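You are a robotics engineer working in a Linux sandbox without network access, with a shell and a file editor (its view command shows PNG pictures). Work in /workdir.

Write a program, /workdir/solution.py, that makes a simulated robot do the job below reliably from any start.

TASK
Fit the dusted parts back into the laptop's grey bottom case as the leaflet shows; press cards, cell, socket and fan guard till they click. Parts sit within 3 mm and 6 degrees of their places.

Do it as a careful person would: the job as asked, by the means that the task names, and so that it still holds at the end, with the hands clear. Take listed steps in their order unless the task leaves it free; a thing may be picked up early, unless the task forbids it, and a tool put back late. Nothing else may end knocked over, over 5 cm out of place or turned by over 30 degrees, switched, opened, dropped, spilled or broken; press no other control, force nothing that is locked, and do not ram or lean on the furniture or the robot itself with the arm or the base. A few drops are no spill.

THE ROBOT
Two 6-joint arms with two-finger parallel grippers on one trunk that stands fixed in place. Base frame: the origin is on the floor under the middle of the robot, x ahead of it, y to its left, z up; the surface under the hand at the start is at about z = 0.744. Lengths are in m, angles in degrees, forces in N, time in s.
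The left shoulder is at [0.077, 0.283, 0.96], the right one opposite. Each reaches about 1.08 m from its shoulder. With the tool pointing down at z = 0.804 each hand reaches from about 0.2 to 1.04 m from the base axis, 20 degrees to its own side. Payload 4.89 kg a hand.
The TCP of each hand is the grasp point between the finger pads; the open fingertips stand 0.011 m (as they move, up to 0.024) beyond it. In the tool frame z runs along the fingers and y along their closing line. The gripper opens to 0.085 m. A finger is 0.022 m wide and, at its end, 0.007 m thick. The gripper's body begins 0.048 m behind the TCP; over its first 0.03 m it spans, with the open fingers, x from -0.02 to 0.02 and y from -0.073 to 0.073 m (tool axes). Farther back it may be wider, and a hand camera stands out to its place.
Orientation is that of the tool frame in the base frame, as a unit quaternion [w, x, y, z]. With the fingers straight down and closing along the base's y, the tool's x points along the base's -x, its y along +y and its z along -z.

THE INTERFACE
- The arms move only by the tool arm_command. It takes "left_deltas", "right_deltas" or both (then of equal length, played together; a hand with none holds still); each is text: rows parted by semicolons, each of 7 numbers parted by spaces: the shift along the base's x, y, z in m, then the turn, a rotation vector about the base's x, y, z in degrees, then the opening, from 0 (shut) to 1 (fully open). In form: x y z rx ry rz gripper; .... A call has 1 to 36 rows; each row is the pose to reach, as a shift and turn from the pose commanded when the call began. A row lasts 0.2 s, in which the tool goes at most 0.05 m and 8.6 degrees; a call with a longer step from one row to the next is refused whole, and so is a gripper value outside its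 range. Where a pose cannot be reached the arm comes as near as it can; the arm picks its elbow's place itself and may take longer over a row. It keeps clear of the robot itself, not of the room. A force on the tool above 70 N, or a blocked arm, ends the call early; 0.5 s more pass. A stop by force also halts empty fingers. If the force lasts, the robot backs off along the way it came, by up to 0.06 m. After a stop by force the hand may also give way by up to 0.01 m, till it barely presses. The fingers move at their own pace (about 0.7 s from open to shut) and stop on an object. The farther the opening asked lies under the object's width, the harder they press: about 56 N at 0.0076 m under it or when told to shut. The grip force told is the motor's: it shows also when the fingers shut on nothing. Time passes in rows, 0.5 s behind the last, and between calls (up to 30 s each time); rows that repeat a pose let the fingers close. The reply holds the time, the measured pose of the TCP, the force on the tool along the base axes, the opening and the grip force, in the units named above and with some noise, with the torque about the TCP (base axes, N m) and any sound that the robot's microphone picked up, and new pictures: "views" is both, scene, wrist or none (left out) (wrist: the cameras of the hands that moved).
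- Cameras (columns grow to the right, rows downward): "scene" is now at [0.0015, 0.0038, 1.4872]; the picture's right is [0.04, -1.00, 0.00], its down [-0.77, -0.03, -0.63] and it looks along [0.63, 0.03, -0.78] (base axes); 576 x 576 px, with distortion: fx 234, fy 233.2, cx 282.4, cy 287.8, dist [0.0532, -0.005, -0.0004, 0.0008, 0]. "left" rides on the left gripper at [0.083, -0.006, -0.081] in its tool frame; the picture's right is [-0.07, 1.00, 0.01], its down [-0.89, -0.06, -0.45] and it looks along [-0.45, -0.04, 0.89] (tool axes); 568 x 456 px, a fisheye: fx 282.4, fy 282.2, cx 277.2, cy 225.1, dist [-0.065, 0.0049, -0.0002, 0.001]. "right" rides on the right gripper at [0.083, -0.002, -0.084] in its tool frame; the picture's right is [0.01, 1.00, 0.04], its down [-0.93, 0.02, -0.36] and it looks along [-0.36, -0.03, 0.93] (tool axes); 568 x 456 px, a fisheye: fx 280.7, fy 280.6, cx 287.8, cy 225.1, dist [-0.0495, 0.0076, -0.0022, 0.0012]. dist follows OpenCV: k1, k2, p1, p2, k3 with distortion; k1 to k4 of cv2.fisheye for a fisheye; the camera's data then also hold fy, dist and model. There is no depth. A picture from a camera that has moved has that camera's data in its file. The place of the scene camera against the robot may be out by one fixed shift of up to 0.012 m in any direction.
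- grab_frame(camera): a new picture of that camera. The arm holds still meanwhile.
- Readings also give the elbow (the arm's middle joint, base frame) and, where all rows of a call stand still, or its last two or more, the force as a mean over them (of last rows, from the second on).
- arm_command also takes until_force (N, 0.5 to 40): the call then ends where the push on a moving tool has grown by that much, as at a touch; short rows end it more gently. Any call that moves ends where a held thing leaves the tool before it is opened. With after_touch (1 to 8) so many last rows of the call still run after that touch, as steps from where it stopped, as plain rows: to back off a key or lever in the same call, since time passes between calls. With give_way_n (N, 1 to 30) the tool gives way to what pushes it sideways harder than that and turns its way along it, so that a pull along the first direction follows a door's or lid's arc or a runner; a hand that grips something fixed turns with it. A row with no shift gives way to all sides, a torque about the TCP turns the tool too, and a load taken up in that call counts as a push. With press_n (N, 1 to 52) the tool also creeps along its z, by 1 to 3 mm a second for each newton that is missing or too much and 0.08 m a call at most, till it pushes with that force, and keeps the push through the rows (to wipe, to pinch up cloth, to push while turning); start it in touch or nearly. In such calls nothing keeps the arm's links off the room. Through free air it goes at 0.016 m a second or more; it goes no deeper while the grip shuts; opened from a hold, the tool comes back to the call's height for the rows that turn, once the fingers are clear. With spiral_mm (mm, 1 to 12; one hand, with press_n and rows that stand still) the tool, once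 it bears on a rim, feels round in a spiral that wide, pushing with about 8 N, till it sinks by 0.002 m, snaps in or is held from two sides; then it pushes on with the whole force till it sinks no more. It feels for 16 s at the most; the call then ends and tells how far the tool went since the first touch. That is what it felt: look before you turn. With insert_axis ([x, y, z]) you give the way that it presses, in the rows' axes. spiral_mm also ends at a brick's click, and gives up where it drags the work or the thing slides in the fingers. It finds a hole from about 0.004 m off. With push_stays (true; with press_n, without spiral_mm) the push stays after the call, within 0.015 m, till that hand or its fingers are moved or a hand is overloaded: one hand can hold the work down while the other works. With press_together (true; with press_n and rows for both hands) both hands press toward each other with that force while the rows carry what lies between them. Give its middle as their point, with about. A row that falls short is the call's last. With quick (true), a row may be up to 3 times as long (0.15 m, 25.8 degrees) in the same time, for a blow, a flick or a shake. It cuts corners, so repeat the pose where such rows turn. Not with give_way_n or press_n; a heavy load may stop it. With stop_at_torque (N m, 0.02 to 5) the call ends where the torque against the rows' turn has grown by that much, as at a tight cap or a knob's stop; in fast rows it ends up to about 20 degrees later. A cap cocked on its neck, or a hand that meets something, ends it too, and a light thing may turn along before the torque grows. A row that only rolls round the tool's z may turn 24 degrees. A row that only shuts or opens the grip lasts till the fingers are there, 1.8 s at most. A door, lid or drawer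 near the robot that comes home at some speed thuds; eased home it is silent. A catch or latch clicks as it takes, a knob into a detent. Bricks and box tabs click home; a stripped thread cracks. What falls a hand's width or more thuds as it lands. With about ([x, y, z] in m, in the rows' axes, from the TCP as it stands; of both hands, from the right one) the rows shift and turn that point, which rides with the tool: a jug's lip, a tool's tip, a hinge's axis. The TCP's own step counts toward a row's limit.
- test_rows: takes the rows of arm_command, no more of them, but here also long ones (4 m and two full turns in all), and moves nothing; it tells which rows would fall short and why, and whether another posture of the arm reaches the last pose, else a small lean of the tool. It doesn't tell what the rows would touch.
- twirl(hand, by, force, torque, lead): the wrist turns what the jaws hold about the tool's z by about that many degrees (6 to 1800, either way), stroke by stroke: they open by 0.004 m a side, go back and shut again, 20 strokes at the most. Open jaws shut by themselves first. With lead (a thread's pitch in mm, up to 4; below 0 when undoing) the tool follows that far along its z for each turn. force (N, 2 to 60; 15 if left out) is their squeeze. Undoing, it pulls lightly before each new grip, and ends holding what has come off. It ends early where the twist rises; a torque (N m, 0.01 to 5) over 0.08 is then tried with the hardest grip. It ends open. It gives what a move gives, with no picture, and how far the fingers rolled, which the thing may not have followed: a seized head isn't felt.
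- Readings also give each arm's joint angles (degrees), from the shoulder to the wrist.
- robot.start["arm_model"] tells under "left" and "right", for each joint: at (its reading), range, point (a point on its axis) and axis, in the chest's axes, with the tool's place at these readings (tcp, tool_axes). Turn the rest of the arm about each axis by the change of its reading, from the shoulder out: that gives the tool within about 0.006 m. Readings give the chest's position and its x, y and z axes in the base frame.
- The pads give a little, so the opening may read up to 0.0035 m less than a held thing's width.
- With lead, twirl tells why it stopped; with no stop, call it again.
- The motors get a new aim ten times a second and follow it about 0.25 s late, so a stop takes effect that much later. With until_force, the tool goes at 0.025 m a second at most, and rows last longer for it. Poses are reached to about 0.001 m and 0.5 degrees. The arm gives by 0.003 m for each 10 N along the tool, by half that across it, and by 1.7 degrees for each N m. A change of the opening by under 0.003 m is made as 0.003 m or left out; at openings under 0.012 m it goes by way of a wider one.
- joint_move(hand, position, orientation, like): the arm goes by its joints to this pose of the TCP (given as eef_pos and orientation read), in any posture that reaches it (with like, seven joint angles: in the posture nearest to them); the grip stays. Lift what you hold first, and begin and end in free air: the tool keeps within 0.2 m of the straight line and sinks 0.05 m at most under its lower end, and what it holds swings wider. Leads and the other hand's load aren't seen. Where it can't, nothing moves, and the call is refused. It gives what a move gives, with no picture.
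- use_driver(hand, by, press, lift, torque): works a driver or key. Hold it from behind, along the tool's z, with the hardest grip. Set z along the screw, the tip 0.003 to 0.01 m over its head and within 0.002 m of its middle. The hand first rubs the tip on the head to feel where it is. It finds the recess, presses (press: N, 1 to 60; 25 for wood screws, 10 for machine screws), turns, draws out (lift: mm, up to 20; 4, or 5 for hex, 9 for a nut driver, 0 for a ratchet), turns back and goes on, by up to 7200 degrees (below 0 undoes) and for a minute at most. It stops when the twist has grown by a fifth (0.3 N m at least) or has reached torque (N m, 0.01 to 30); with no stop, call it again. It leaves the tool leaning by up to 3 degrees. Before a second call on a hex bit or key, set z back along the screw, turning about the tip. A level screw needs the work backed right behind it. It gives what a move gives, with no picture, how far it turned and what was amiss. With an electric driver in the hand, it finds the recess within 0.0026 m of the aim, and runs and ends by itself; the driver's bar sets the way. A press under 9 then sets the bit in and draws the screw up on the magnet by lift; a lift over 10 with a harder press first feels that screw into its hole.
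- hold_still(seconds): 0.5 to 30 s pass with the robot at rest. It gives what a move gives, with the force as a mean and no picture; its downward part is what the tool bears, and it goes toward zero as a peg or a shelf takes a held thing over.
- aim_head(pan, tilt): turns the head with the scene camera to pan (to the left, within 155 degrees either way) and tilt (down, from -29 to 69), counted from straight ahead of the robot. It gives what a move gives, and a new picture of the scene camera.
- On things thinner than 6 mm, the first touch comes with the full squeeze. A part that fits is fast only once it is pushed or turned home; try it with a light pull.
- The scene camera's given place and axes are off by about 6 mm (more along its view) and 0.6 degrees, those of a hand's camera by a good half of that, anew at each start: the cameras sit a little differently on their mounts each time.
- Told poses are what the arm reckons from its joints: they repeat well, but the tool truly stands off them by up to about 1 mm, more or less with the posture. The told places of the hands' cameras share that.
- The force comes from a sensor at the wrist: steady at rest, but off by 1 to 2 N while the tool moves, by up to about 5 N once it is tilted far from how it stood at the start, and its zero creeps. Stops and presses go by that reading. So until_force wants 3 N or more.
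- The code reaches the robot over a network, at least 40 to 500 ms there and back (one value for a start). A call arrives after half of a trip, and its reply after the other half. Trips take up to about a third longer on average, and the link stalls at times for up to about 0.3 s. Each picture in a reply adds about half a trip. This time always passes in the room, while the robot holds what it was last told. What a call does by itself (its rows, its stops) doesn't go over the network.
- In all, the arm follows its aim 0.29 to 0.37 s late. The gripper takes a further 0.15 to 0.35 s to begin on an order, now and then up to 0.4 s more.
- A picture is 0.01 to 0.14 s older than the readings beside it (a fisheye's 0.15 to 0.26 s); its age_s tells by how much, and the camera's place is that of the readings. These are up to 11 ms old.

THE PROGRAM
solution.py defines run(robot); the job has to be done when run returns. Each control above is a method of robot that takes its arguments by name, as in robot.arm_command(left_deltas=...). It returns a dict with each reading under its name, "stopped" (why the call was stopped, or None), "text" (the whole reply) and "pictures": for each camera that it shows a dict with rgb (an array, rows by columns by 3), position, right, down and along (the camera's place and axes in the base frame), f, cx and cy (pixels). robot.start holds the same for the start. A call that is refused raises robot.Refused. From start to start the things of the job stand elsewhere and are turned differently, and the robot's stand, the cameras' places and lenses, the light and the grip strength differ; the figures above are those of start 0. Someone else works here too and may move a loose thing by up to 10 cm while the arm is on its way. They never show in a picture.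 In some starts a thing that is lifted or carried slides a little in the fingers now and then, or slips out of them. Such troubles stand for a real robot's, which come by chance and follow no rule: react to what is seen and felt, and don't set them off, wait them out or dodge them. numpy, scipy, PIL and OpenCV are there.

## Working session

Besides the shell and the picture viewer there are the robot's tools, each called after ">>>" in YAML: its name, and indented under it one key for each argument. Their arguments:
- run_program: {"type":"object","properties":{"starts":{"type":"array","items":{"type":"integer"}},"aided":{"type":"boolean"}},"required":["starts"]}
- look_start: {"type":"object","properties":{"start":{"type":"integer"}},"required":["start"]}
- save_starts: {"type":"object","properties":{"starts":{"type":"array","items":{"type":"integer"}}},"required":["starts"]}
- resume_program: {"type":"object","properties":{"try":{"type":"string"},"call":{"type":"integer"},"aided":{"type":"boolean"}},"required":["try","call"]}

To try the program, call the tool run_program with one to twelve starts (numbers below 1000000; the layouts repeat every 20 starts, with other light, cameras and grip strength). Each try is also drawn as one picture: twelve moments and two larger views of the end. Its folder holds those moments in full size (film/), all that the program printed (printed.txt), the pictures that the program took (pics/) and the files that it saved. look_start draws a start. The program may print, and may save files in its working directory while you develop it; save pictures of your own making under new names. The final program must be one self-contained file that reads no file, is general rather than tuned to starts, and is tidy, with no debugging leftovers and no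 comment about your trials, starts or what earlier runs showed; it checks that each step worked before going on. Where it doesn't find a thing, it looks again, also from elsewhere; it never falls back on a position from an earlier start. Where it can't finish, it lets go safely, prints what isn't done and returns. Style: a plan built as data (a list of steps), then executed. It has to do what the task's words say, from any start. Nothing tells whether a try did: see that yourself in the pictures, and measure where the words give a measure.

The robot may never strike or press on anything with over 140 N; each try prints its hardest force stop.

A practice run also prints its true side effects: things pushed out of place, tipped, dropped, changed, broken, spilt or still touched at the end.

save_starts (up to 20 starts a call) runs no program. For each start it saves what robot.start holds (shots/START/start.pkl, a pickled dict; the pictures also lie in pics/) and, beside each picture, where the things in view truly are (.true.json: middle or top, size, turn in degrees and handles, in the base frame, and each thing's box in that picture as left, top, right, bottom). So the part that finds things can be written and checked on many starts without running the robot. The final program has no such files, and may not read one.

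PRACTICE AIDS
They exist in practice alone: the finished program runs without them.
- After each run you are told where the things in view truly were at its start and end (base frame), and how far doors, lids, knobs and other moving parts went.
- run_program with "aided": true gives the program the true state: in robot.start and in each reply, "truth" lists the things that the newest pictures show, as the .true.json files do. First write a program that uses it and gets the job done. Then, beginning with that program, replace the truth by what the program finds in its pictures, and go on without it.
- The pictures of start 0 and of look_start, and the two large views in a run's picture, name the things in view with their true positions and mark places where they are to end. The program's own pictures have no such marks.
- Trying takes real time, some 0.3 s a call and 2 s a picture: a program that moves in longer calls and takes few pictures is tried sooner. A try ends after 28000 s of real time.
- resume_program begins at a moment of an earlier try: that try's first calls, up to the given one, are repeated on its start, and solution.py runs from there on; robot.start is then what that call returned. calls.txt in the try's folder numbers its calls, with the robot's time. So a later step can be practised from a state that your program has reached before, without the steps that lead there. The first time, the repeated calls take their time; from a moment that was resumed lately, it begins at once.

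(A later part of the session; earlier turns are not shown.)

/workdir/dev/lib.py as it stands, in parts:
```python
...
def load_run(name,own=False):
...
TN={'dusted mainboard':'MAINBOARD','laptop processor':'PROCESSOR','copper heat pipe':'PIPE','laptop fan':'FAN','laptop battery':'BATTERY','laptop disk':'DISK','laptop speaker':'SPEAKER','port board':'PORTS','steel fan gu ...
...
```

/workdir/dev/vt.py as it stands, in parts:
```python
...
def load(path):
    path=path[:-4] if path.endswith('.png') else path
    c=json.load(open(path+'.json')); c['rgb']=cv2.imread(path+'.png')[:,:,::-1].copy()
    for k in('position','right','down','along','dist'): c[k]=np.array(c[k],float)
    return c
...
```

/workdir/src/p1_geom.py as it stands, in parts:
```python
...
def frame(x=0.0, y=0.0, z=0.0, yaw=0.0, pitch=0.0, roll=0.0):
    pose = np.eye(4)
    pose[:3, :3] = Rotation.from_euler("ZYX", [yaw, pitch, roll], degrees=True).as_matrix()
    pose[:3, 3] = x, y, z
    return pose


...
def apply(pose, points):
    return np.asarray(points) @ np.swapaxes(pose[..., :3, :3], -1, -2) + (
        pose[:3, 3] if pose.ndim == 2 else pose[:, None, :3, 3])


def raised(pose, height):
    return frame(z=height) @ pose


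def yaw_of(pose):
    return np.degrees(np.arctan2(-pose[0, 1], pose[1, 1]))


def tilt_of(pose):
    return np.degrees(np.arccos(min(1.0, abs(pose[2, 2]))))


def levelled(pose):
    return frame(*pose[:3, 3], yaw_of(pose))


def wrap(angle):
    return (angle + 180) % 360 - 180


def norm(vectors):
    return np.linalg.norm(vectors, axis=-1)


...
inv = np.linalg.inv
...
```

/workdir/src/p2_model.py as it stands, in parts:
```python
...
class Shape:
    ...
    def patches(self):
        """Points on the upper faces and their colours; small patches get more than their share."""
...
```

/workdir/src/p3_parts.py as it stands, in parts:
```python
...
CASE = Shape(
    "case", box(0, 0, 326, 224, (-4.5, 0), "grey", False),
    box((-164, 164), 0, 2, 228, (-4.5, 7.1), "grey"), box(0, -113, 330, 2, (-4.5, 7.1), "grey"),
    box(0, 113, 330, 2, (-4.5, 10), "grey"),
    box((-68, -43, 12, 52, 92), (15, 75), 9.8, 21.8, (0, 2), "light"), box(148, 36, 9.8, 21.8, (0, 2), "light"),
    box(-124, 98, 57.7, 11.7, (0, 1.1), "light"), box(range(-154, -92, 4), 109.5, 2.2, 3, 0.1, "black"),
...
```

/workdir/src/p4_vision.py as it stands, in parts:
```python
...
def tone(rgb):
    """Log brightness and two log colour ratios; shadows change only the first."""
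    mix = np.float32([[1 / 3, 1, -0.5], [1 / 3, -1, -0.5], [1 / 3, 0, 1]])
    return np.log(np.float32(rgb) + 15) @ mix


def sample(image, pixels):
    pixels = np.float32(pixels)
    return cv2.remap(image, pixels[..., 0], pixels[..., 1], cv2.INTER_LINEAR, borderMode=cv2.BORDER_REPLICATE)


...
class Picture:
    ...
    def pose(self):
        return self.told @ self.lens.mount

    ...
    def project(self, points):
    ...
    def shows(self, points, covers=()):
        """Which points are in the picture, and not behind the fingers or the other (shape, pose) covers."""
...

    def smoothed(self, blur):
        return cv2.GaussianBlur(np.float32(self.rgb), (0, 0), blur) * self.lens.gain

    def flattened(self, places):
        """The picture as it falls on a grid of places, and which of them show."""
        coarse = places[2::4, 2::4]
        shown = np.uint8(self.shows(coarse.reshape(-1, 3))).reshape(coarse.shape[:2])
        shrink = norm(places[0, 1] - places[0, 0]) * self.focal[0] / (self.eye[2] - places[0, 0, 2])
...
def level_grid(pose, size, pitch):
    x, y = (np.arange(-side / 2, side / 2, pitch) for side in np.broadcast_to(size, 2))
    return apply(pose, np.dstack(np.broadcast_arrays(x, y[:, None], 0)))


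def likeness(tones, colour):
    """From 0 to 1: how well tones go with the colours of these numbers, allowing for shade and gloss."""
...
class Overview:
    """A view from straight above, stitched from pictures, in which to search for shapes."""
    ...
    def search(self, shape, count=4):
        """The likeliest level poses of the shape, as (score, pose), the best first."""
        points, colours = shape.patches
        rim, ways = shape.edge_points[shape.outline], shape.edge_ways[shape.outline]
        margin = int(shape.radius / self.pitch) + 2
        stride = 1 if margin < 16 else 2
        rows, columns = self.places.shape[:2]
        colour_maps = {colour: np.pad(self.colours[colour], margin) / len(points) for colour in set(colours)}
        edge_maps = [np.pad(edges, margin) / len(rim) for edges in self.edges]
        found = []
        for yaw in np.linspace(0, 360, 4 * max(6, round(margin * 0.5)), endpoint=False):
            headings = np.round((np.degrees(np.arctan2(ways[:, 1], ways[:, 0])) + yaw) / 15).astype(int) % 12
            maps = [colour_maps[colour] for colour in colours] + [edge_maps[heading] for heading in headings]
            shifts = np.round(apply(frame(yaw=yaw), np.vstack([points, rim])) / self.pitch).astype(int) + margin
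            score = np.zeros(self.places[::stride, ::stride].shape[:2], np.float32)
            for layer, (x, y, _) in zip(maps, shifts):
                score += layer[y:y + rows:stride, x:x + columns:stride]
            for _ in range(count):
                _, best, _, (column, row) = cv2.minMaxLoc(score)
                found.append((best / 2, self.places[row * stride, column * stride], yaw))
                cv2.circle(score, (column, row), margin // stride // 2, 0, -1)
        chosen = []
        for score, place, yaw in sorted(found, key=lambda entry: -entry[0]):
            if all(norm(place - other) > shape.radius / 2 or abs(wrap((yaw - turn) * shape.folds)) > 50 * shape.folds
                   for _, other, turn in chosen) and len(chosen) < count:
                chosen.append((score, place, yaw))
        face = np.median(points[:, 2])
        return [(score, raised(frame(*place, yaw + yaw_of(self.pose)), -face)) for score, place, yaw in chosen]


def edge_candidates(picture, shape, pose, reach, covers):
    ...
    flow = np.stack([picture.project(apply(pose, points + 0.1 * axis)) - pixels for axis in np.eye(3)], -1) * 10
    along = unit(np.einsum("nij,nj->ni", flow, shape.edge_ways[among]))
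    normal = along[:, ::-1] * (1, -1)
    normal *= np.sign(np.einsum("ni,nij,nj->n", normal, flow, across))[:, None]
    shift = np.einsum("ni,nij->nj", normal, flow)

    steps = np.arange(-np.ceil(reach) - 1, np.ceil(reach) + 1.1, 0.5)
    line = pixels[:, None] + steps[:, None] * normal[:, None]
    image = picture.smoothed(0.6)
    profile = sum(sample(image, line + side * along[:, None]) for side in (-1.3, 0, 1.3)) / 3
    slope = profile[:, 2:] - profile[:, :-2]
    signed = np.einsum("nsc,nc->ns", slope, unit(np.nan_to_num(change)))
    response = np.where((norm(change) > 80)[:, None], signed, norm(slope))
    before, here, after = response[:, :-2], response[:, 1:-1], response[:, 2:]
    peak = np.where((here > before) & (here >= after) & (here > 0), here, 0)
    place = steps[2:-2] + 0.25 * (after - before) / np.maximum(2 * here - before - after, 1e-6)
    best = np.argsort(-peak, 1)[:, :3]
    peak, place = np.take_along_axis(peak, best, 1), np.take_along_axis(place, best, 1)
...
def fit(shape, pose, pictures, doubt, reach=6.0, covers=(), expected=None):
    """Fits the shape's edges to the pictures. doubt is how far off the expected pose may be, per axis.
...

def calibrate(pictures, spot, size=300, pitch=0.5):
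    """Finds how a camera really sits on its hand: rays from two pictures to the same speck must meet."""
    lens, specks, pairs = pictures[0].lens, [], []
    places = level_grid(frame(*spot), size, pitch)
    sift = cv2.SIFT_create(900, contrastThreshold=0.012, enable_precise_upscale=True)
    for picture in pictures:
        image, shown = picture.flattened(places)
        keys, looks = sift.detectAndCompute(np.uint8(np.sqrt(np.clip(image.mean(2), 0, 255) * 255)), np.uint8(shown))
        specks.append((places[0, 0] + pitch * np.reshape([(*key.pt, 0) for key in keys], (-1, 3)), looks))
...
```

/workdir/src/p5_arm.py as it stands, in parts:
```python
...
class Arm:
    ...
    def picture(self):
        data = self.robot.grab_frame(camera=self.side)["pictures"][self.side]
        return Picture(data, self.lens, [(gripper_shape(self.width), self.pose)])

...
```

```bash
cd /workdir/dev; cat lib.py rec.py ex8.py t6.py mk.sh; cat ../lst.py
```

```text
import glob,pickle,json,os,time,sys
for _f in sorted(glob.glob('/workdir/src/p*.py')): exec(compile(open(_f).read(),_f,'exec'))
from vt import save,grid,gam
np.set_printoptions(precision=2,suppress=True,linewidth=200)
def cal4():
    out=[];L={s:Lens() for s in('left','right')}
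    for k,p in enumerate(pickle.load(open('/workdir/dev/cal4.pkl','rb'))):
        T=np.eye(4);T[:3,:3]=p['R'];T[:3,3]=p['p']*1000
        q=Picture(p,L[p['side']],[(gripper_shape(85),T)]);q.side=p['side'];q.k=k;q.tool=T;out.append(q)
    return out
def overlay(pic,shape,pose,n=420,pad=1.15,centre=None,rad=None,draw=True):
    c=apply(pose,[0,0,shape.height/2] if centre is None else centre);d=unit(c-pic.eye);u=unit(np.cross(pic.pose[:3,1],d));v=np.cross(d,u);r=(rad or shape.radius)*pad
    t=np.linspace(-r,r,n);X=c+t[None,:,None]*u+t[:,None,None]*v
    uv=np.float32(pic.project(X));im=gam(cv2.remap(pic.rgb,uv[...,0],uv[...,1],cv2.INTER_CUBIC))
    among=np.flatnonzero(pic.shows(apply(pose,shape.edge_points)))
    if len(among) and draw:
        among,_,ch=shape.edges_seen(apply(inv(pose),pic.eye),among)
        def pr(P):
            q=apply(pose,P)-pic.eye;q=q/(q@d)[:,None]*norm(c-pic.eye)+pic.eye-c
            return np.int32((np.c_[q@u,q@v]+r)/(2*r)*(n-1)*16)
        for a,b,s in zip(pr(shape.edge_points[among]-shape.edge_ways[among]*.3),pr(shape.edge_points[among]+shape.edge_ways[among]*.3),norm(ch)>80):
            cv2.line(im,tuple(a),tuple(b),(255,0,255) if s else (255,0,0),1,cv2.LINE_AA,4)
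    return im
def near(P,pose,shape,d=170,n=99):
    c=apply(pose,[0,0,shape.height])
    return sorted([p for p in P if norm(p.eye-c)<d and p.shows(apply(pose,shape.edge_points)).mean()>(0.6 if shape.radius<50 else 0.15)],key=lambda p:norm(p.eye-c))[:n]
def dims(shape,pose,pics,reach=3,maxd=180,only=None):
    "per solid: outward shift of each side, z of top and bottom"
    rows=[]
    for p in pics:
        pl,st,an,am=edge_candidates(p,shape,pose,reach,())
        k=norm(apply(pose,shape.edge_points[am])-p.eye)<maxd
        rows.append((pl[k],st[k],an[k],am[k]))
    pl,st,an,am=[np.concatenate(c) for c in zip(*rows)]
    for n,s in enumerate(shape.solids):
        k=shape.edge_solid[am]==n
        if k.sum()<5 or (only and n not in only): continue
        w=shape.edge_ways[am[k]];o=np.c_[w[:,1],-w[:,0]];A=an[k];top=abs(shape.edge_points[am[k],2]-s.top)<1e-6
        out=(A[:,:2]*o).sum(1);isx=abs(o[:,0])>.7
        J=np.c_[A[:,0],A[:,1],out*isx/2,out*~isx/2,A[:,2]*~top,A[:,2]*top];x=np.zeros(6)
        for sp in np.geomspace(reach/2,.5,12):
            b=st[k]*np.exp(-.5*((pl[k]-(J@x)[:,None])/sp)**2);b0=b.max(1);b/=b.sum(1,keepdims=True)+.4
            x=np.linalg.solve((J.T*b.sum(1))@J+np.eye(6)*.3,J.T@(b*pl[k]).sum(1))
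        c=s.outline.mean(0);sz=np.ptp(s.outline,axis=0) if len(s.outline)<5 else np.full(2,2*norm((s.outline[0]+s.outline[1])/2-c))
        print('  %2d %-6s %s c %7.2f %7.2f  size %6.2f %6.2f  z %5.2f %5.2f | d'%(n,s.colour,'box ' if len(s.outline)<5 else 'disc',*(np.r_[c,sz,s.bottom,s.top]+x)),x,'n',k.sum(),'ag %.2f/%.2f'%(b0[top].mean(),b0[~top].mean() if (~top).any() else 0))
S4=dict(MAINBOARD=(855,288,766,135),PROCESSOR=(607,157,762,91),PIPE=(711,331,754,-88),FAN=(674,400,754,-163),BATTERY=(886,-295,754,88),DISK=(773,-268,758,96),SPEAKER=(668,-192,754,91),PORTS=(781,-358,762,100),GUARD=(625,292,761,-81),MEMORY=(611,77,762,101),WIRELESS=(620,-102,762,-107),FLASH=(619,-165,762,90),CELL=(610,215,762,0),SOCKET=(634,-248,754,134),CASE=(788.1,21.9,759,-88.3))
def load_run(name,own=False):
    d=glob.glob('/workdir/runs/%s*'%name)[0];out=[];L={}
    with open(d+'/pics.pkl','rb') as f:
        while True:
            try: r=pickle.load(f)
            except Exception: break
            p=Picture.__new__(Picture);p.__dict__.update(r);p.rgb=cv2.imdecode(r['png'],1);p.png=None;p.fisheye=True;p.n=len(out)
            p.lens=L.setdefault(p.side,Lens());p.lens.mount=r['mount'];p.lens.gain=r['gain'];p.covers=[(gripper_shape(p.width),p.tool)];out.append(p)
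    return out
def mosaic(Q,pose,z,x0,x1,y0,y1,res=0.2,sig=35,gain=200):
    from mv import ticks
    xs=np.arange(x0,x1-1e-6,res)+res/2;ys=(np.arange(y0,y1-1e-6,res)+res/2)[::-1]
    X=apply(pose,np.dstack(np.broadcast_arrays(xs,ys[:,None],z)).reshape(-1,3)).reshape(len(ys),len(xs),3)
    acc=0;W=0
    for p in Q:
        c=X[5::10,5::10];m=cv2.resize(np.float32(p.shows(c.reshape(-1,3)).reshape(c.shape[:2])),X.shape[1::-1])>.99
        if not m.any(): continue
        w=m*np.exp(-(norm(X[...,:2]-p.eye[:2])/sig)**2)+1e-30
        im=np.log(np.float32(sample(p.rgb,p.project(X)))+10);im-=cv2.resize(cv2.GaussianBlur(cv2.resize(im.mean(2),None,fx=.1,fy=.1),(0,0),1/res),X.shape[1::-1])[...,None]
        acc=acc+im*w[...,None];W=W+w
    return ticks(np.clip(128+gain*acc/W[...,None],0,255).astype(np.uint8),res,((x0+x1)/2,(y0+y1)/2),step=10 if res>.15 else 5)
TN={'dusted mainboard':'MAINBOARD','laptop processor':'PROCESSOR','copper heat pipe':'PIPE','laptop fan':'FAN','laptop battery':'BATTERY','laptop disk':'DISK','laptop speaker':'SPEAKER','port board':'PORTS','steel fan guard':'GUARD','laptop memory card':'MEMORY','wireless card':'WIRELESS','flash card':'FLASH','clock cell':'CELL','charging socket':'SOCKET'}
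class Fake:
    def __init__(s,k): s.start=pickle.load(open(f'/workdir/shots/{k}/start.pkl','rb'))
    def grab_frame(s,camera): return s.start
def layout(s):
    seen={}
    for c in ['scene','left','right']:
        for t in json.load(open(f'/workdir/shots/{s}/pics/000_{c}.true.json'))['things']: seen[t['name'],tuple(t['centre'])]=t
    T=list(seen.values());by={t['name']:t for t in T}
    rel={'laptop processor':(-0.137,-0.131),'flash card':(0.185,-0.127),'wireless card':(0.122,-0.132)}
    A=np.array([complex(*v) for v in rel.values()]);B=np.array([complex(*by[k]['centre'][:2]) for k in rel])
    r=np.sum((B-B.mean())*np.conj(A-A.mean()));r/=abs(r);c=B.mean()+r*(complex(0.004,0.042)-A.mean())
    return frame(c.real*1000,c.imag*1000,by['flash card']['foot_top_z'][0]*1000-3.5,np.degrees(np.angle(r))),[(globals()[TN[t['name']]],frame(*np.array(t['centre'])*1000,t['yaw'])@frame(z=-t['size'][2]*500),t['tilt']) for t in T if t['name'] in TN]

import pickle, time, sys
np.set_printoptions(precision=2, suppress=True, linewidth=200)
_picture = Arm.picture
_count = [0]
def _rec_picture(self):
    p = _picture(self)
    p.n = _count[0]; _count[0] += 1
    with open('pics.pkl', 'ab') as f:
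        pickle.dump(dict(png=cv2.imencode('.png', p.rgb)[1], told=p.told, focal=p.focal, middle=p.middle, dist=p.dist, side=self.side, tool=self.pose, width=self.width,
                         mount=self.lens.mount, gain=self.lens.gain), f)
    return p
Arm.picture = _rec_picture
def LOG(*a):
    with open('log.txt', 'a') as f: print(*a, file=f)
def run(robot):
    arms = [Arm(robot, 'left'), Arm(robot, 'right')]
    tray = Overview([Picture(robot.start['pictures']['scene'], Lens())], frame(800,0,752,-90),(1500,800),6).search(TRAY)[0][1]
    pickle.dump(dict(tray=tray,truth=robot.start.get('truth')),open('info.pkl','wb'))
    arms[1].park()
    for A,s in zip(arms,(-1,1)):
        tw=yaw_of(tray)+90
        for x,y in ((80,50),(80,-150),(330,-150),(330,50)): A.look(apply(tray,[s*x,y,0]),230,tw,slant=5)
        for twist,lean,x,y in ((40,22,250,0),(120,-8,230,-70),(120,22,290,-40),(40,-8,290,-80),(-40,22,220,-70),(-120,-8,290,-40),(-120,22,230,-40),(-40,-8,250,0)):
            A.look(apply(tray,[s*x,y,10]),150,tw+twist,lean,slant=10+lean)
        for twist,x,y in((0,-40,40),(-130,-40,30),(-90,-70,40),(90,-70,40)): A.look(apply(tray,[x,y,0]),140,tw+twist)
        A.park()
from lib import *
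for s in range(20):
    rb=Fake(s);arms=[Arm(rb,k) for k in('left','right')];case,things=layout(s);out=[]
    for st in PLAN:
        seat=case@(frame(*PLAN[0].seat) if st.host is MAINBOARD else np.eye(4))@frame(*st.seat)
        for sh,pose,tilt in things:
            if sh is not st.part: continue
            best=None
            for lean in sorted(range(-45,46,3),key=abs):
                for (gi,g),A,flip,k in itertools.product(enumerate(st.grips),arms,(0,180),range(sh.folds if sh is not FAN else 1)):
                    H=g.tool(lean,flip);p=pose@frame(yaw=360*k/sh.folds)
                    if all(A.reaches(raised(T@H,25),8) for T in(p,seat)): best=(A.side[0],g.across,lean,int(A.posture(p@H)[0]));break
                if best:break
            if not best or abs(best[2])>0: out.append('%s %s'%(sh.name[:6],'%s%d:%d'%best[:3]+('(%d,t%d)'%(best[3],tilt) if tilt else '') if best else 'NONE'))
    print(s,len(things),' | '.join(out))
#!/bin/bash
# mk.sh extra.py -> solution.py
cd /workdir/src; cat p[1-9]*.py > ../solution.py; cd ../dev; for f in "$@"; do cat $f >> ../solution.py; done
import json,sys,numpy as np,glob
for s in sys.argv[1:]:
    seen={}
    for c in ['scene','left','right']:
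        d=json.load(open(f'shots/{s}/pics/000_{c}.true.json'))
        for k in d:
            if k not in('time_s','things'): print('KEY',k,d[k])
        for t in d['things']:
            seen[(t['name'],tuple(t.get('centre',t.get('top',[]))))]=t
    print('== start',s)
    tray=[t for t in seen.values() if 'tray' in t['name']]
    for k,t in sorted(seen.items()):
        ex={a:b for a,b in t.items() if a not in('name','box','centre','size','yaw','tilt','foot_top_z')}
        rel=''
        if tray:
            T=tray[0];a=np.radians(T['yaw']);d=np.array(t['centre'][:2])-T['centre'][:2]
            rel='rel %.3f %.3f yaw %.0f z %.3f'%(d[0]*np.cos(a)+d[1]*np.sin(a),-d[0]*np.sin(a)+d[1]*np.cos(a),(t['yaw']-T['yaw']+180)%360-180,t['foot_top_z'][0]-T['foot_top_z'][0])
        print('%-20s'%t['name'],t['centre'],t['size'],t['yaw'],t['tilt'],t['foot_top_z'],rel,ex or '')
```

View /workdir/start0/pics/000_scene.png

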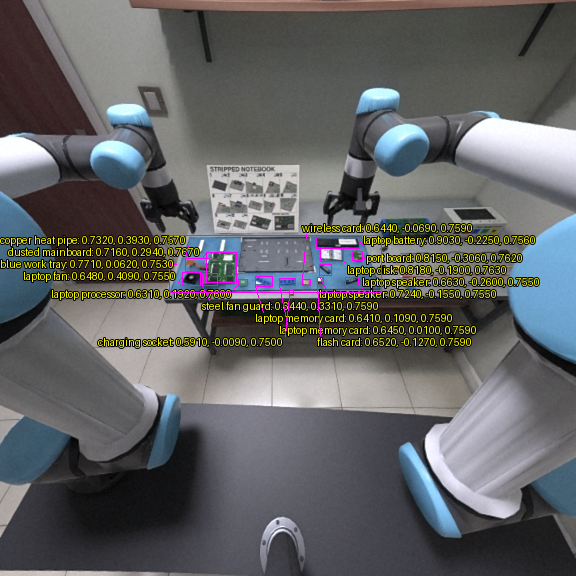

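```bash
cd /workdir; python lst.py 0 5; ls -t v | head -40; cat dev/t5.py; cat dev/vt.py
```

```text
== start 0
blue work tray       [0.771, 0.062, 0.753] [0.85, 0.34, 0.018] -87.0 0 [0.744, 0.762] rel 0.000 0.000 yaw 0 z 0.000 
charging socket      [0.591, -0.009, 0.75] [0.018, 0.014, 0.012] 18.0 0 [0.744, 0.756] rel 0.061 -0.183 yaw 105 z 0.000 
copper heat pipe     [0.732, 0.393, 0.757] [0.125, 0.064, 0.014] 87.0 0 [0.75, 0.763] rel -0.333 -0.022 yaw 174 z 0.006 
dusted mainboard     [0.716, 0.294, 0.767] [0.19, 0.11, 0.015] -172.0 6 [0.75, 0.784] rel -0.235 -0.043 yaw -85 z 0.006 
flash card           [0.652, -0.127, 0.759] [0.022, 0.042, 0.003] -93.0 0 [0.758, 0.761] rel 0.183 -0.129 yaw -6 z 0.014 
laptop battery       [0.903, -0.225, 0.756] [0.2, 0.054, 0.012] 92.0 0 [0.75, 0.762] rel 0.294 0.117 yaw 179 z 0.006 
laptop disk          [0.818, -0.19, 0.763] [0.1, 0.07, 0.019] 85.0 0 [0.754, 0.773] rel 0.254 0.034 yaw 172 z 0.010 
laptop fan           [0.648, 0.409, 0.755] [0.054, 0.054, 0.01] 168.0 0 [0.75, 0.76] rel -0.353 -0.105 yaw -105 z 0.006 
laptop memory card   [0.641, 0.109, 0.759] [0.068, 0.03, 0.003] 64.0 0 [0.758, 0.761] rel -0.054 -0.127 yaw 151 z 0.014 
laptop memory card   [0.645, 0.01, 0.759] [0.068, 0.03, 0.003] 99.0 0 [0.758, 0.761] rel 0.045 -0.129 yaw -174 z 0.014 
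laptop processor     [0.631, 0.192, 0.76] [0.035, 0.035, 0.004] 100.0 0 [0.758, 0.762] rel -0.137 -0.133 yaw -173 z 0.014 
laptop speaker       [0.663, -0.26, 0.755] [0.056, 0.016, 0.011] -64.0 0 [0.75, 0.761] rel 0.316 -0.125 yaw 23 z 0.006 
laptop speaker       [0.724, -0.155, 0.755] [0.056, 0.016, 0.011] -141.0 0 [0.75, 0.761] rel 0.214 -0.058 yaw -54 z 0.006 
port board           [0.815, -0.306, 0.762] [0.036, 0.062, 0.009] -87.0 0 [0.758, 0.767] rel 0.370 0.025 yaw 0 z 0.014 
steel fan guard      [0.644, 0.331, 0.759] [0.058, 0.058, 0.005] 98.0 0 [0.757, 0.762] rel -0.275 -0.113 yaw -175 z 0.013 
wireless card        [0.644, -0.069, 0.759] [0.03, 0.027, 0.003] 73.0 0 [0.758, 0.761] rel 0.124 -0.134 yaw 160 z 0.014 
== start 5
charging socket      [0.706, -0.346, 0.755] [0.018, 0.014, 0.012] 167.0 0 [0.749, 0.761]  
clock cell           [0.692, 0.131, 0.758] [0.02, 0.02, 0.003] -99.0 0 [0.757, 0.76]  
copper heat pipe     [0.791, 0.23, 0.756] [0.125, 0.064, 0.014] 77.0 0 [0.749, 0.762]  
dusted mainboard     [0.955, 0.2, 0.768] [0.19, 0.11, 0.015] 136.0 4 [0.754, 0.783]  
flash card           [0.723, -0.247, 0.758] [0.022, 0.042, 0.003] -57.0 0 [0.757, 0.76]  
laptop battery       [0.967, -0.342, 0.755] [0.2, 0.054, 0.012] 110.0 0 [0.749, 0.761]  
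laptop disk          [0.851, -0.31, 0.762] [0.1, 0.07, 0.019] 97.0 6 [0.749, 0.776]  
laptop fan           [0.696, 0.293, 0.754] [0.054, 0.054, 0.01] 154.0 0 [0.749, 0.759]  
laptop memory card   [0.701, -0.007, 0.758] [0.068, 0.03, 0.003] 83.0 0 [0.757, 0.76]  
laptop memory card   [0.707, -0.11, 0.758] [0.068, 0.03, 0.003] 84.0 0 [0.757, 0.76]  
laptop processor     [0.699, 0.074, 0.759] [0.035, 0.035, 0.004] 93.0 0 [0.757, 0.761]  
laptop speaker       [0.731, -0.443, 0.754] [0.056, 0.016, 0.011] 45.0 0 [0.749, 0.76]  
laptop speaker       [0.8, -0.393, 0.754] [0.056, 0.016, 0.011] 122.0 0 [0.749, 0.76]  
port board           [0.883, -0.45, 0.76] [0.036, 0.062, 0.009] 138.0 7 [0.751, 0.769]  
steel fan guard      [0.702, 0.208, 0.758] [0.058, 0.058, 0.005] 94.0 0 [0.756, 0.761]  
wireless card        [0.718, -0.187, 0.758] [0.03, 0.027, 0.003] 85.0 0 [0.757, 0.76]  
a.png
b.png
mask_right.png
mask_left.png
l3.png
l2.png
l1.png
sc2.png
sc.png
leaf.png
from lib import *
ims=[]
for run in sys.argv[1:]:
    P=load_run(run)[2:];info=pickle.load(open(glob.glob('../runs/%s*'%run)[0]+'/info.pkl','rb'));tray=info['tray']
    for Q,s in((P[:16],-1),(P[16:],1)):
        t=time.time();ok=calibrate(Q[:12],apply(tray,[s*250,-40,10]),340,.55);print(ok,offset(np.eye(4),Q[0].lens.mount),'%.1fs'%(time.time()-t))
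        g=np.median(Q[0].flattened(level_grid(tray,150,4))[0].reshape(-1,3),0);Q[0].lens.gain=np.float32(g.mean()/g);print('floor',g)
    S=P[:4]+P[16:20]
    sc,case=Overview(S,tray,(480,380),2).search(CASE)[0]
    case,s,n=max((fit(CASE,raised(case,dz),[S[0],S[1],S[4],S[5]],[5,5,8,.05,.05,2],10) for dz in(-12,-4,4,12)),key=lambda r:r[1]);print('case',sc,s,case[:3,3],yaw_of(case),'tray',tray[:3,3],'truth z',np.mean([t['foot_top_z'][0]*1000-8 for t in info['truth'] if 'card' in t['name']]))
    for Q in(P[12:16],P[28:32]):
        c,s,n=fit(CASE,case,Q,[2,2,2,.05,.05,1],5);print('  all',offset(case,c),s)
        for q in Q: print('    ',offset(c,fit(CASE,c,[q],[2,2,2,.05,.05,1],4)[0]))
    t=time.time();O=Overview(S,raised(levelled(case)@frame(0,-30),6),(1080,520),1.5);print('overview',time.time()-t);ims.append(gam(np.clip(O.image[::-1],0,255)))
    for nm in set(TN.values()):
        sh=globals()[nm];t=time.time();r=O.search(sh);tr=[t for t in info['truth'] if TN.get(t['name'])==nm]
        def tag(T):
            for t in tr:
                d=norm(T[:2,3]-np.array(t['centre'][:2])*1000)
                if d<15:return '[%.0f,%.0f]'%(d,wrap((yaw_of(T)-t['yaw'])*sh.folds)/sh.folds)
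            return '-'
        print('%-10s'%nm,' '.join('%.2f%s'%(a,tag(b)) for a,b in r),'%.1fs'%(time.time()-t))
save('a',grid(ims,2))
import numpy as np, cv2, json, glob, os
def load(path):
    path=path[:-4] if path.endswith('.png') else path
    c=json.load(open(path+'.json')); c['rgb']=cv2.imread(path+'.png')[:,:,::-1].copy()
    for k in('position','right','down','along','dist'): c[k]=np.array(c[k],float)
    return c
def project(c,P):
    P=np.asarray(P,float); R=np.array([c['right'],c['down'],c['along']])
    q=(P-c['position'])@R.T
    k=c['dist']
    if c['model']=='fisheye':
        r=np.hypot(q[...,0],q[...,1])+1e-12; th=np.arctan2(r,q[...,2]); t2=th*th
        s=th*(1+t2*(k[0]+t2*(k[1]+t2*(k[2]+t2*k[3]))))/r
        x,y=q[...,0]*s,q[...,1]*s
    else:
        x,y=q[...,0]/q[...,2],q[...,1]/q[...,2]; r2=x*x+y*y; s=1+r2*(k[0]+r2*(k[1]+r2*k[4]))
        x,y=x*s+2*k[2]*x*y+k[3]*(r2+2*x*x), y*s+k[2]*(r2+2*y*y)+2*k[3]*x*y
    return np.stack([c['f']*x+c['cx'],c['fy']*y+c['cy']],-1)
def ray(c,uv):
    K=np.array([[c['f'],0,c['cx']],[0,c['fy'],c['cy']],[0,0,1]])
    uv=np.array(uv,float).reshape(-1,1,2)
    n=(cv2.fisheye.undistortPoints(uv,K,c['dist']) if c['model']=='fisheye' else cv2.undistortPoints(uv,K,c['dist']))[:,0]
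    d=np.c_[n,np.ones(len(n))]@np.array([c['right'],c['down'],c['along']])
    return d/np.linalg.norm(d,axis=1,keepdims=True)
def onz(c,uv,z):
    d=ray(c,uv); return c['position']+d*((z-c['position'][2])/d[:,2:3])
def tri(cs,uvs):
    A=np.zeros((3,3));b=np.zeros(3)
    for c,uv in zip(cs,uvs):
        d=ray(c,uv)[0];M=np.eye(3)-np.outer(d,d);A+=M;b+=M@c['position']
    return np.linalg.solve(A,b)
def plane(c,o,u,v,w,h,res,interp=cv2.INTER_CUBIC):
    "o centre; u right; v down"
    nw,nh=int(round(w/res)),int(round(h/res))
    a=(np.arange(nw)-(nw-1)/2)*res;b=(np.arange(nh)-(nh-1)/2)*res
    P=np.array(o)+a[None,:,None]*np.array(u)+b[:,None,None]*np.array(v)
    uv=project(c,P).astype(np.float32)
    return cv2.remap(c['rgb'],uv[...,0],uv[...,1],interp)
def top(c,x,y,z,yaw,w,h,res):
    a=np.radians(yaw)
    return plane(c,[x,y,z],[np.cos(a),np.sin(a),0],[np.sin(a),-np.cos(a),0],w,h,res)
def save(name,im):
    os.makedirs('/workdir/v',exist_ok=True)
    im=np.clip(im,0,255).astype(np.uint8)
    cv2.imwrite('/workdir/v/'+name+'.png',im[:,:,::-1] if im.ndim==3 else im)
def grid(ims,n):
    h=max(i.shape[0] for i in ims);w=max(i.shape[1] for i in ims)
    out=np.zeros((h*((len(ims)+n-1)//n),w*n,3),np.uint8)
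    for k,i in enumerate(ims):
        if i.ndim==2:i=np.dstack([i]*3)
        out[k//n*h:k//n*h+i.shape[0],k%n*w:k%n*w+i.shape[1]]=np.clip(i,0,255)
    return out
def gam(im,g=0.7): return (255*(im/255.)**g).astype(np.uint8)
```

View /workdir/v/leaf.png

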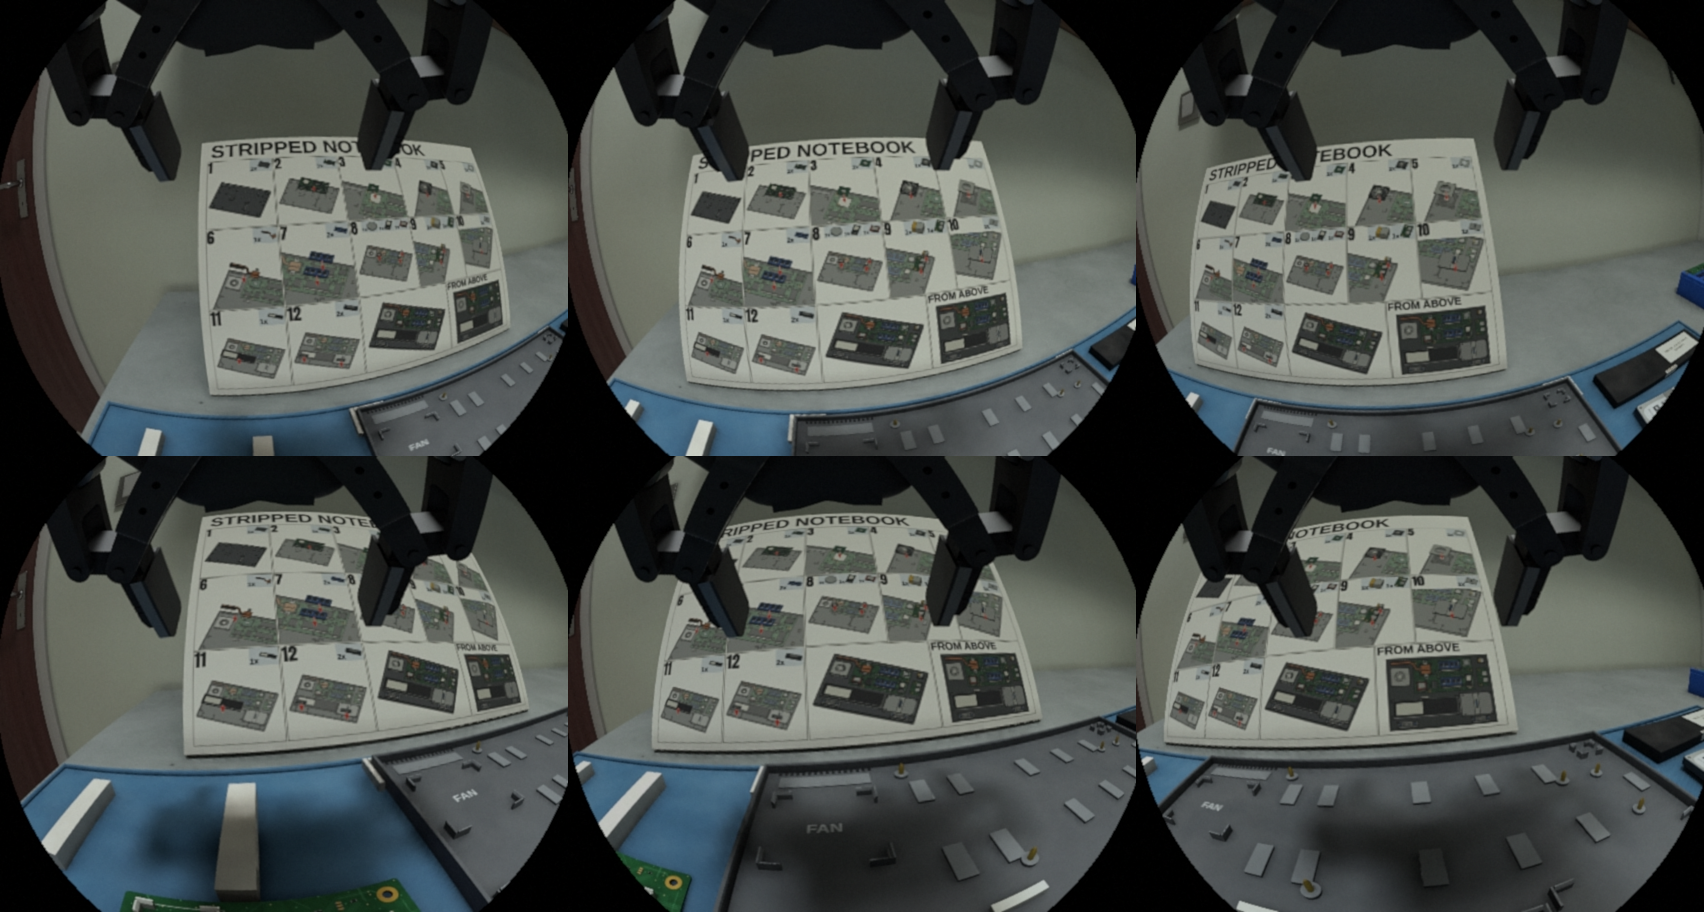

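View /workdir/v/a.png

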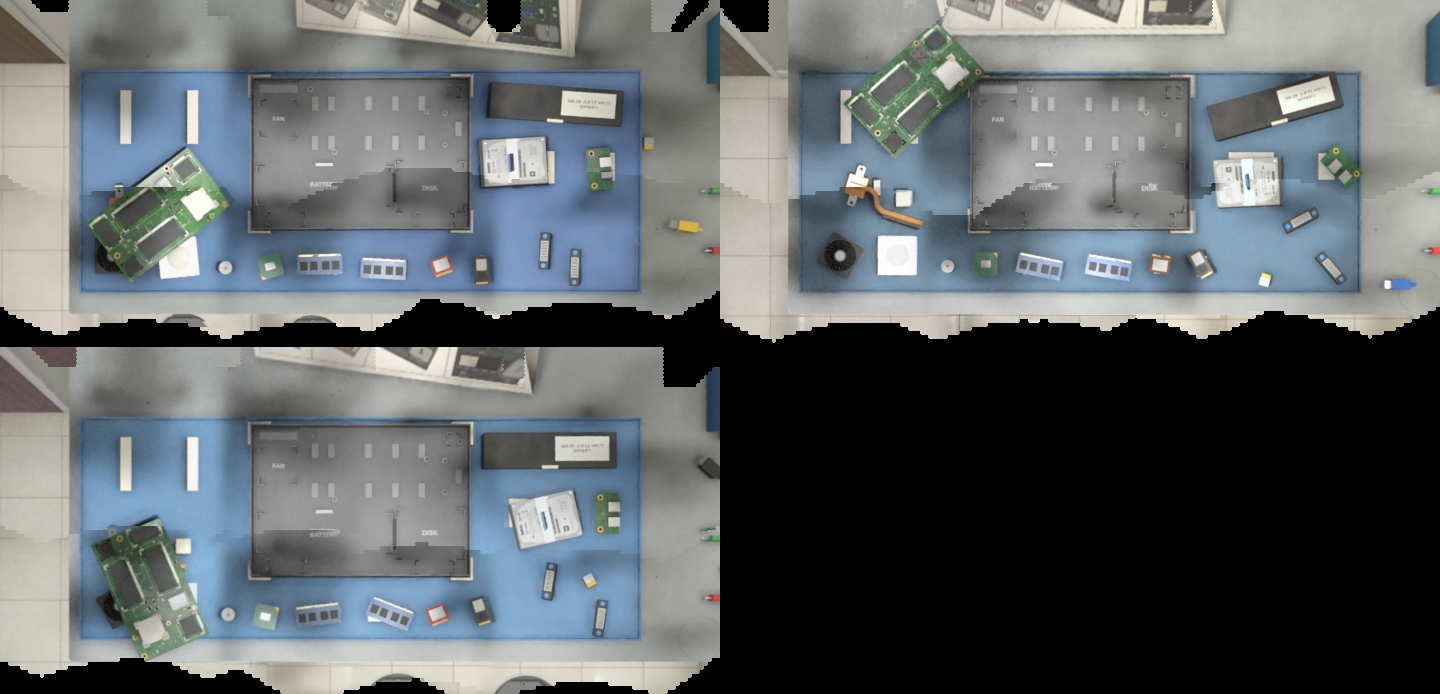

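```bash
cd /workdir/src && python - <<'E'
s=open('p4_vision.py').read()
s=s.replace('''def calibrate(pictures''','''def colour_match(shape, pose, picture, covers=()):
    """From 0 to 1: how well the picture shows the shape's colours at this pose."""
    points, colours = apply(pose, shape.patches[0]), shape.patches[1]
    match = likeness(tone(sample(picture.smoothed(0.6), picture.project(points)[None])[0]), colours)
    shown = picture.shows(points, covers)
    return float(match[shown].sum() / max(shown.sum(), 0.3 * len(shown)))


def measure(shape, rough, pictures):
    """The pose of a part that the first picture shows about here, however high and aslant it lies."""
    ray = rough[:3, 3] - pictures[0].eye
    slants = [(0, 0)] + [(8, 0), (-8, 0), (0, 8), (0, -8)] * int(shape.radius > 33)
    heights = (-6, 0, 6) if shape.radius < 100 else (-4, 4, 12, 20)
    starts = [frame(*ray * height / ray[2]) @ rough @ frame(0, 0, 0, 0, *slant) for height in heights for slant in slants]
    fits = sorted((fit(shape, start, pictures, (5, 5, 5, 6, 6, 8), 6 + shape.radius / 20) for start in starts),
                  key=lambda result: -result[1])
    return max((fit(shape, pose, pictures, (5, 5, 5, 6, 6, 8), 4) for pose, _, _ in fits[:3]), key=lambda result: result[1])


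def calibrate(pictures''')
s=s.replace('''    def smoothed(self, blur):
        return cv2.GaussianBlur(np.float32(self.rgb), (0, 0), blur) * self.lens.gain
''','''    def smoothed(self, blur):
        return cv2.GaussianBlur(np.float32(self.rgb), (0, 0), blur) * self.lens.gain

    @cached_property
    def image(self):
        return self.smoothed(0.6)
''')
s=s.replace("    image = picture.smoothed(0.6)\n    profile = sum(sample(image,","    profile = sum(sample(picture.image,").replace("sample(picture.smoothed(0.6),","sample(picture.image,")
s=s.replace('''            maps = [colour_maps[colour] for colour in colours] + [edge_maps[heading] for heading in headings]
            shifts = np.round(apply(frame(yaw=yaw), np.vstack([points, rim])) / self.pitch).astype(int) + margin
            score = np.zeros(self.places[::stride, ::stride].shape[:2], np.float32)
            for layer, (x, y, _) in zip(maps, shifts):
                score += layer[y:y + rows:stride, x:x + columns:stride]
''','''            score = np.sqrt(summed([colour_maps[colour] for colour in colours], apply(frame(yaw=yaw), points))
                            * summed([edge_maps[heading] for heading in headings], apply(frame(yaw=yaw), rim)))
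''').replace('''        found = []
        for yaw in np.linspace''','''
        def summed(layers, places):
            total = np.zeros(self.places[::stride, ::stride].shape[:2], np.float32)
            for layer, (x, y, _) in zip(layers, np.round(places / self.pitch).astype(int) + margin):
                total += layer[y:y + rows:stride, x:x + columns:stride]
            return total

        found = []
        for yaw in np.linspace''').replace("found.append((best / 2,","found.append((best,")
open('p4_vision.py','w').write(s)
E
cat > /workdir/dev/t7.py <<'E'
from lib import *
ims=[]
for run in sys.argv[1:]:
    P=load_run(run)[2:];info=pickle.load(open(glob.glob('../runs/%s*'%run)[0]+'/info.pkl','rb'));tray=info['tray']
    for Q,s in((P[:16],-1),(P[16:],1)):
        ok=calibrate(Q[:12],apply(tray,[s*250,-40,10]),340,.55)
        g=np.median(Q[0].flattened(level_grid(tray,150,4))[0].reshape(-1,3),0);Q[0].lens.gain=np.float32(g.mean()/g);print(ok,g)
    S=P[:4]+P[16:20]
    sc,case=Overview(S,tray,(480,380),2).search(CASE)[0]
    case,s,n=max((fit(CASE,raised(case,dz),[S[0],S[1],S[4],S[5]],[5,5,8,.05,.05,2],10) for dz in(-12,-4,4,12)),key=lambda r:r[1]);print('case',sc,s)
    O=Overview(S,raised(levelled(case)@frame(0,-30),6),(1080,520),1.5)
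    for nm in sorted(set(TN.values())):
        sh=globals()[nm];r=O.search(sh,3);tr=[t for t in info['truth'] if TN.get(t['name'])==nm];out=[];t0=time.time()
        def tag(T):
            for t in tr:
                d=apply(T,[0,0,t['size'][2]*500])-np.array(t['centre'])*1000
                if norm(d[:2])<15:return '[%.0f,%.0f,%.0f,t%.0f/%d]'%(norm(d[:2]),d[2],wrap((yaw_of(T)-t['yaw'])*sh.folds)/sh.folds,tilt_of(T),t['tilt'])
            return '-'
        for a,T in r:
            Q=P[:12] if (inv(case)@T)[0,3]<0 else P[16:28]
            Q=sorted([q for q in Q if q.shows(apply(T,sh.edge_points)).mean()>.8],key=lambda q:norm((q.eye-T[:3,3])[:2]))
            if len(Q)<2: out.append('%.2f'%a);continue
            Q=[Q[0]]+[q for q in Q if norm((q.eye-Q[0].eye)[:2])>50][:1]
            T2,s2,n=measure(sh,T,Q);out.append('%.2f e%.2f c%.2f%s'%(a,s2,colour_match(sh,T2,Q[0]),tag(T2)))
        print('%-9s'%nm,' | '.join(out),'%.1fs'%(time.time()-t0))
E
cd /workdir/dev; python t7.py 011_start21 011_start25 011_start32
```

```text
True [110.95 111.11 118.9 ]
True [121.68 127.96 132.73]
case 0.7117975354194641 0.6021963515958552
BATTERY   0.84 e0.86 c0.87[0,0,-0,t0/0] | 0.56 e0.36 c0.71- | 0.48 e0.36 c0.53- 0.8s
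CELL      0.94 e0.85 c0.90[0,-1,-1,t1/0] | 0.76 e0.53 c0.80- | 0.71 e0.41 c0.86- 0.2s
DISK      0.84 e0.83 c0.90[1,-0,0,t0/0] | 0.75 e0.60 c0.80[1,-0,-180,t0/0] | 0.57 e0.39 c0.61- 0.6s
FAN       0.58 e0.32 c0.80- | 0.58 e0.24 c0.62- | 0.58 e0.31 c0.76- 0.7s
FLASH     0.80 e0.76 c0.90[0,-0,0,t1/0] | 0.55 e0.40 c0.56- | 0.52 e0.42 c0.47- 0.2s
GUARD     0.74 e0.47 c0.89- | 0.72 e0.50 c0.87- | 0.62 e0.55 c0.72[1,-1,-1,t1/0] 0.5s
MAINBOARD 0.65 e0.68 c0.79[0,-1,-0,t3/3] | 0.40 e0.23 c0.41- | 0.35 e0.16 c0.45- 3.1s
MEMORY    0.65 e0.76 c0.59[0,-1,0,t1/0] | 0.54 e0.54 c0.49[4,-1,-180,t1/0] | 0.53 0.5s
PIPE      0.34 e0.30 c0.25[3,1,-145,t5/3] | 0.33 e0.23 c0.25- | 0.32 e0.20 c0.36- 0.6s
PORTS     0.71 e0.80 c0.87[0,-0,0,t1/0] | 0.52 e0.30 c0.45- | 0.48 e0.25 c0.39- 0.6s
PROCESSOR 0.71 e0.77 c0.74[0,0,-0,t1/0] | 0.66 e0.69 c0.67[0,0,180,t1/0] | 0.62 e0.49 c0.64[0,-0,-90,t1/0] 0.2s
SOCKET    0.79 e0.75 c0.83[0,-0,-1,t0/0] | 0.67 e0.48 c0.63- | 0.65 e0.58 c0.57- 0.1s
SPEAKER   0.79 e0.71 c0.85[0,1,-0,t1/0] | 0.77 e0.75 c0.80[0,1,-0,t2/0] | 0.52 e0.38 c0.70- 0.2s
WIRELESS  0.83 e0.85 c0.90[0,0,-0,t1/0] | 0.72 e0.59 c0.72[4,-0,-180,t1/0] | 0.64 e0.40 c0.62[2,3,-90,t12/0] 0.2s
True [135.47 136.49 134.2 ]
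True [141.28 133.92 126.54]
case 0.711004376411438 0.6283547136820993
BATTERY   0.85 e0.85 c0.85[1,1,-0,t0/0] | 0.47 e0.37 c0.52- | 0.47 e0.42 c0.53- 0.7s
CELL      0.94 e0.92 c1.00[0,-0,-1,t2/0] | 0.81 e0.66 c0.75- | 0.81 e0.48 c0.83- 0.1s
DISK      0.81 e0.86 c0.89[0,1,-0,t6/6] | 0.72 e0.65 c0.78[0,1,180,t6/6] | 0.58 e0.45 c0.87- 0.6s
FAN       0.69 e0.84 c0.66[0,0,0,t0/0] | 0.60 e0.33 c0.79- | 0.59 e0.24 c0.75- 0.6s
FLASH     0.72 e0.85 c0.73[1,1,0,t1/0] | 0.55 e0.42 c0.53- | 0.53 e0.27 c0.62- 0.2s
GUARD     0.72 e0.76 c0.78[1,0,-0,t0/0] | 0.67 e0.52 c0.85- | 0.65 e0.53 c0.71- 0.5s
MAINBOARD 0.71 e0.62 c0.88[0,0,0,t4/4] | 0.41 e0.25 c0.49- | 0.39 e0.24 c0.47- 2.5s
MEMORY    0.58 e0.82 c0.47[1,-0,-0,t0/0] | 0.47 e0.60 c0.43[3,-0,180,t2/0] | 0.46 0.4s
PIPE      0.72 e0.67 c0.58[1,-0,0,t1/0] | 0.41 e0.26 c0.42- | 0.39 e0.49 c0.52- 0.6s
PORTS     0.63 e0.74 c0.74[0,0,-0,t6/7] | 0.56 e0.40 c0.67- | 0.50 e0.30 c0.62- 0.6s
PROCESSOR 0.76 e0.77 c0.85[1,-0,0,t1/0] | 0.70 e0.70 c0.80[1,-0,-180,t1/0] | 0.64 e0.48 c0.72[1,-0,-89,t1/0] 0.2s
SOCKET    0.79 e0.88 c0.74[1,1,1,t2/0] | 0.64 e0.51 c0.67- | 0.63 e0.45 c0.50- 0.1s
SPEAKER   0.81 e0.64 c0.82[0,3,-0,t2/0] | 0.74 e0.71 c0.83[0,2,-0,t3/0] | 0.52 e0.33 c0.52- 0.2s
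WIRELESS  0.79 e0.81 c0.79[1,1,1,t1/0] | 0.68 e0.60 c0.63[3,1,180,t1/0] | 0.63 e0.47 c0.55[1,-0,-93,t10/0] 0.2s
False [112.35 112.09 108.36]
True [122.55 116.37 124.38]
case 0.6980646252632141 0.5577378982433655
BATTERY   0.87 e0.80 c0.89[0,1,-0,t0/0] | 0.54 e0.30 c0.65- | 0.49 e0.39 c0.49- 0.8s
CELL      0.93 e0.89 c0.92[1,-1,3,t1/0] | 0.78 e0.52 c0.92- | 0.77 e0.43 c0.92- 0.1s
DISK      0.83 e0.82 c0.94[1,0,0,t0/0] | 0.74 e0.58 c0.76[5,0,-180,t1/0] | 0.61 e0.41 c0.79- 0.6s
FAN       0.60 e0.30 c0.72- | 0.59 e0.33 c0.69- | 0.56 e0.21 c0.61- 0.6s
FLASH     0.72 e0.77 c0.88[1,-1,-0,t1/0] | 0.56 e0.43 c0.49- | 0.55 e0.42 c0.49- 0.2s
GUARD     0.71 e0.55 c0.93- | 0.70 e0.52 c0.92- | 0.55 e0.27 c0.79- 0.5s
MAINBOARD 0.63 e0.59 c0.73[1,-1,-0,t1/1] | 0.36 e0.15 c0.42- | 0.36 e0.26 c0.40[1,-2,180,t1/1] 2.7s
MEMORY    0.65 e0.73 c0.60[1,-1,0,t1/0] | 0.53 e0.77 c0.40[1,-1,-0,t1/0] | 0.51 e0.53 c0.49[3,-1,180,t2/0] 0.7s
PIPE      0.34 e0.29 c0.37- | 0.33 e0.28 c0.32- | 0.32 e0.21 c0.32- 0.6s
PORTS     0.77 e0.80 c0.83[1,-0,0,t0/0] | 0.50 e0.36 c0.70- | 0.48 e0.30 c0.54- 0.6s
PROCESSOR 0.56 e0.38 c0.57- | 0.56 e0.35 c0.58- | 0.55 e0.80 c0.51[1,-0,-0,t1/0] 0.2s
SOCKET    0.87 e0.88 c0.78[2,0,-0,t2/0] | 0.66 e0.43 c0.56- | 0.66 e0.43 c0.57- 0.1s
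SPEAKER   0.78 e0.71 c0.82[1,1,-0,t2/0] | 0.76 e0.84 c0.91[1,1,0,t0/0] | 0.54 e0.35 c0.54- 0.2s
WIRELESS  0.85 e0.83 c0.91[1,-0,-0,t1/0] | 0.73 e0.55 c0.74[4,-1,180,t1/0] | 0.64 e0.40 c0.48[3,2,-91,t6/0] 0.2s
```

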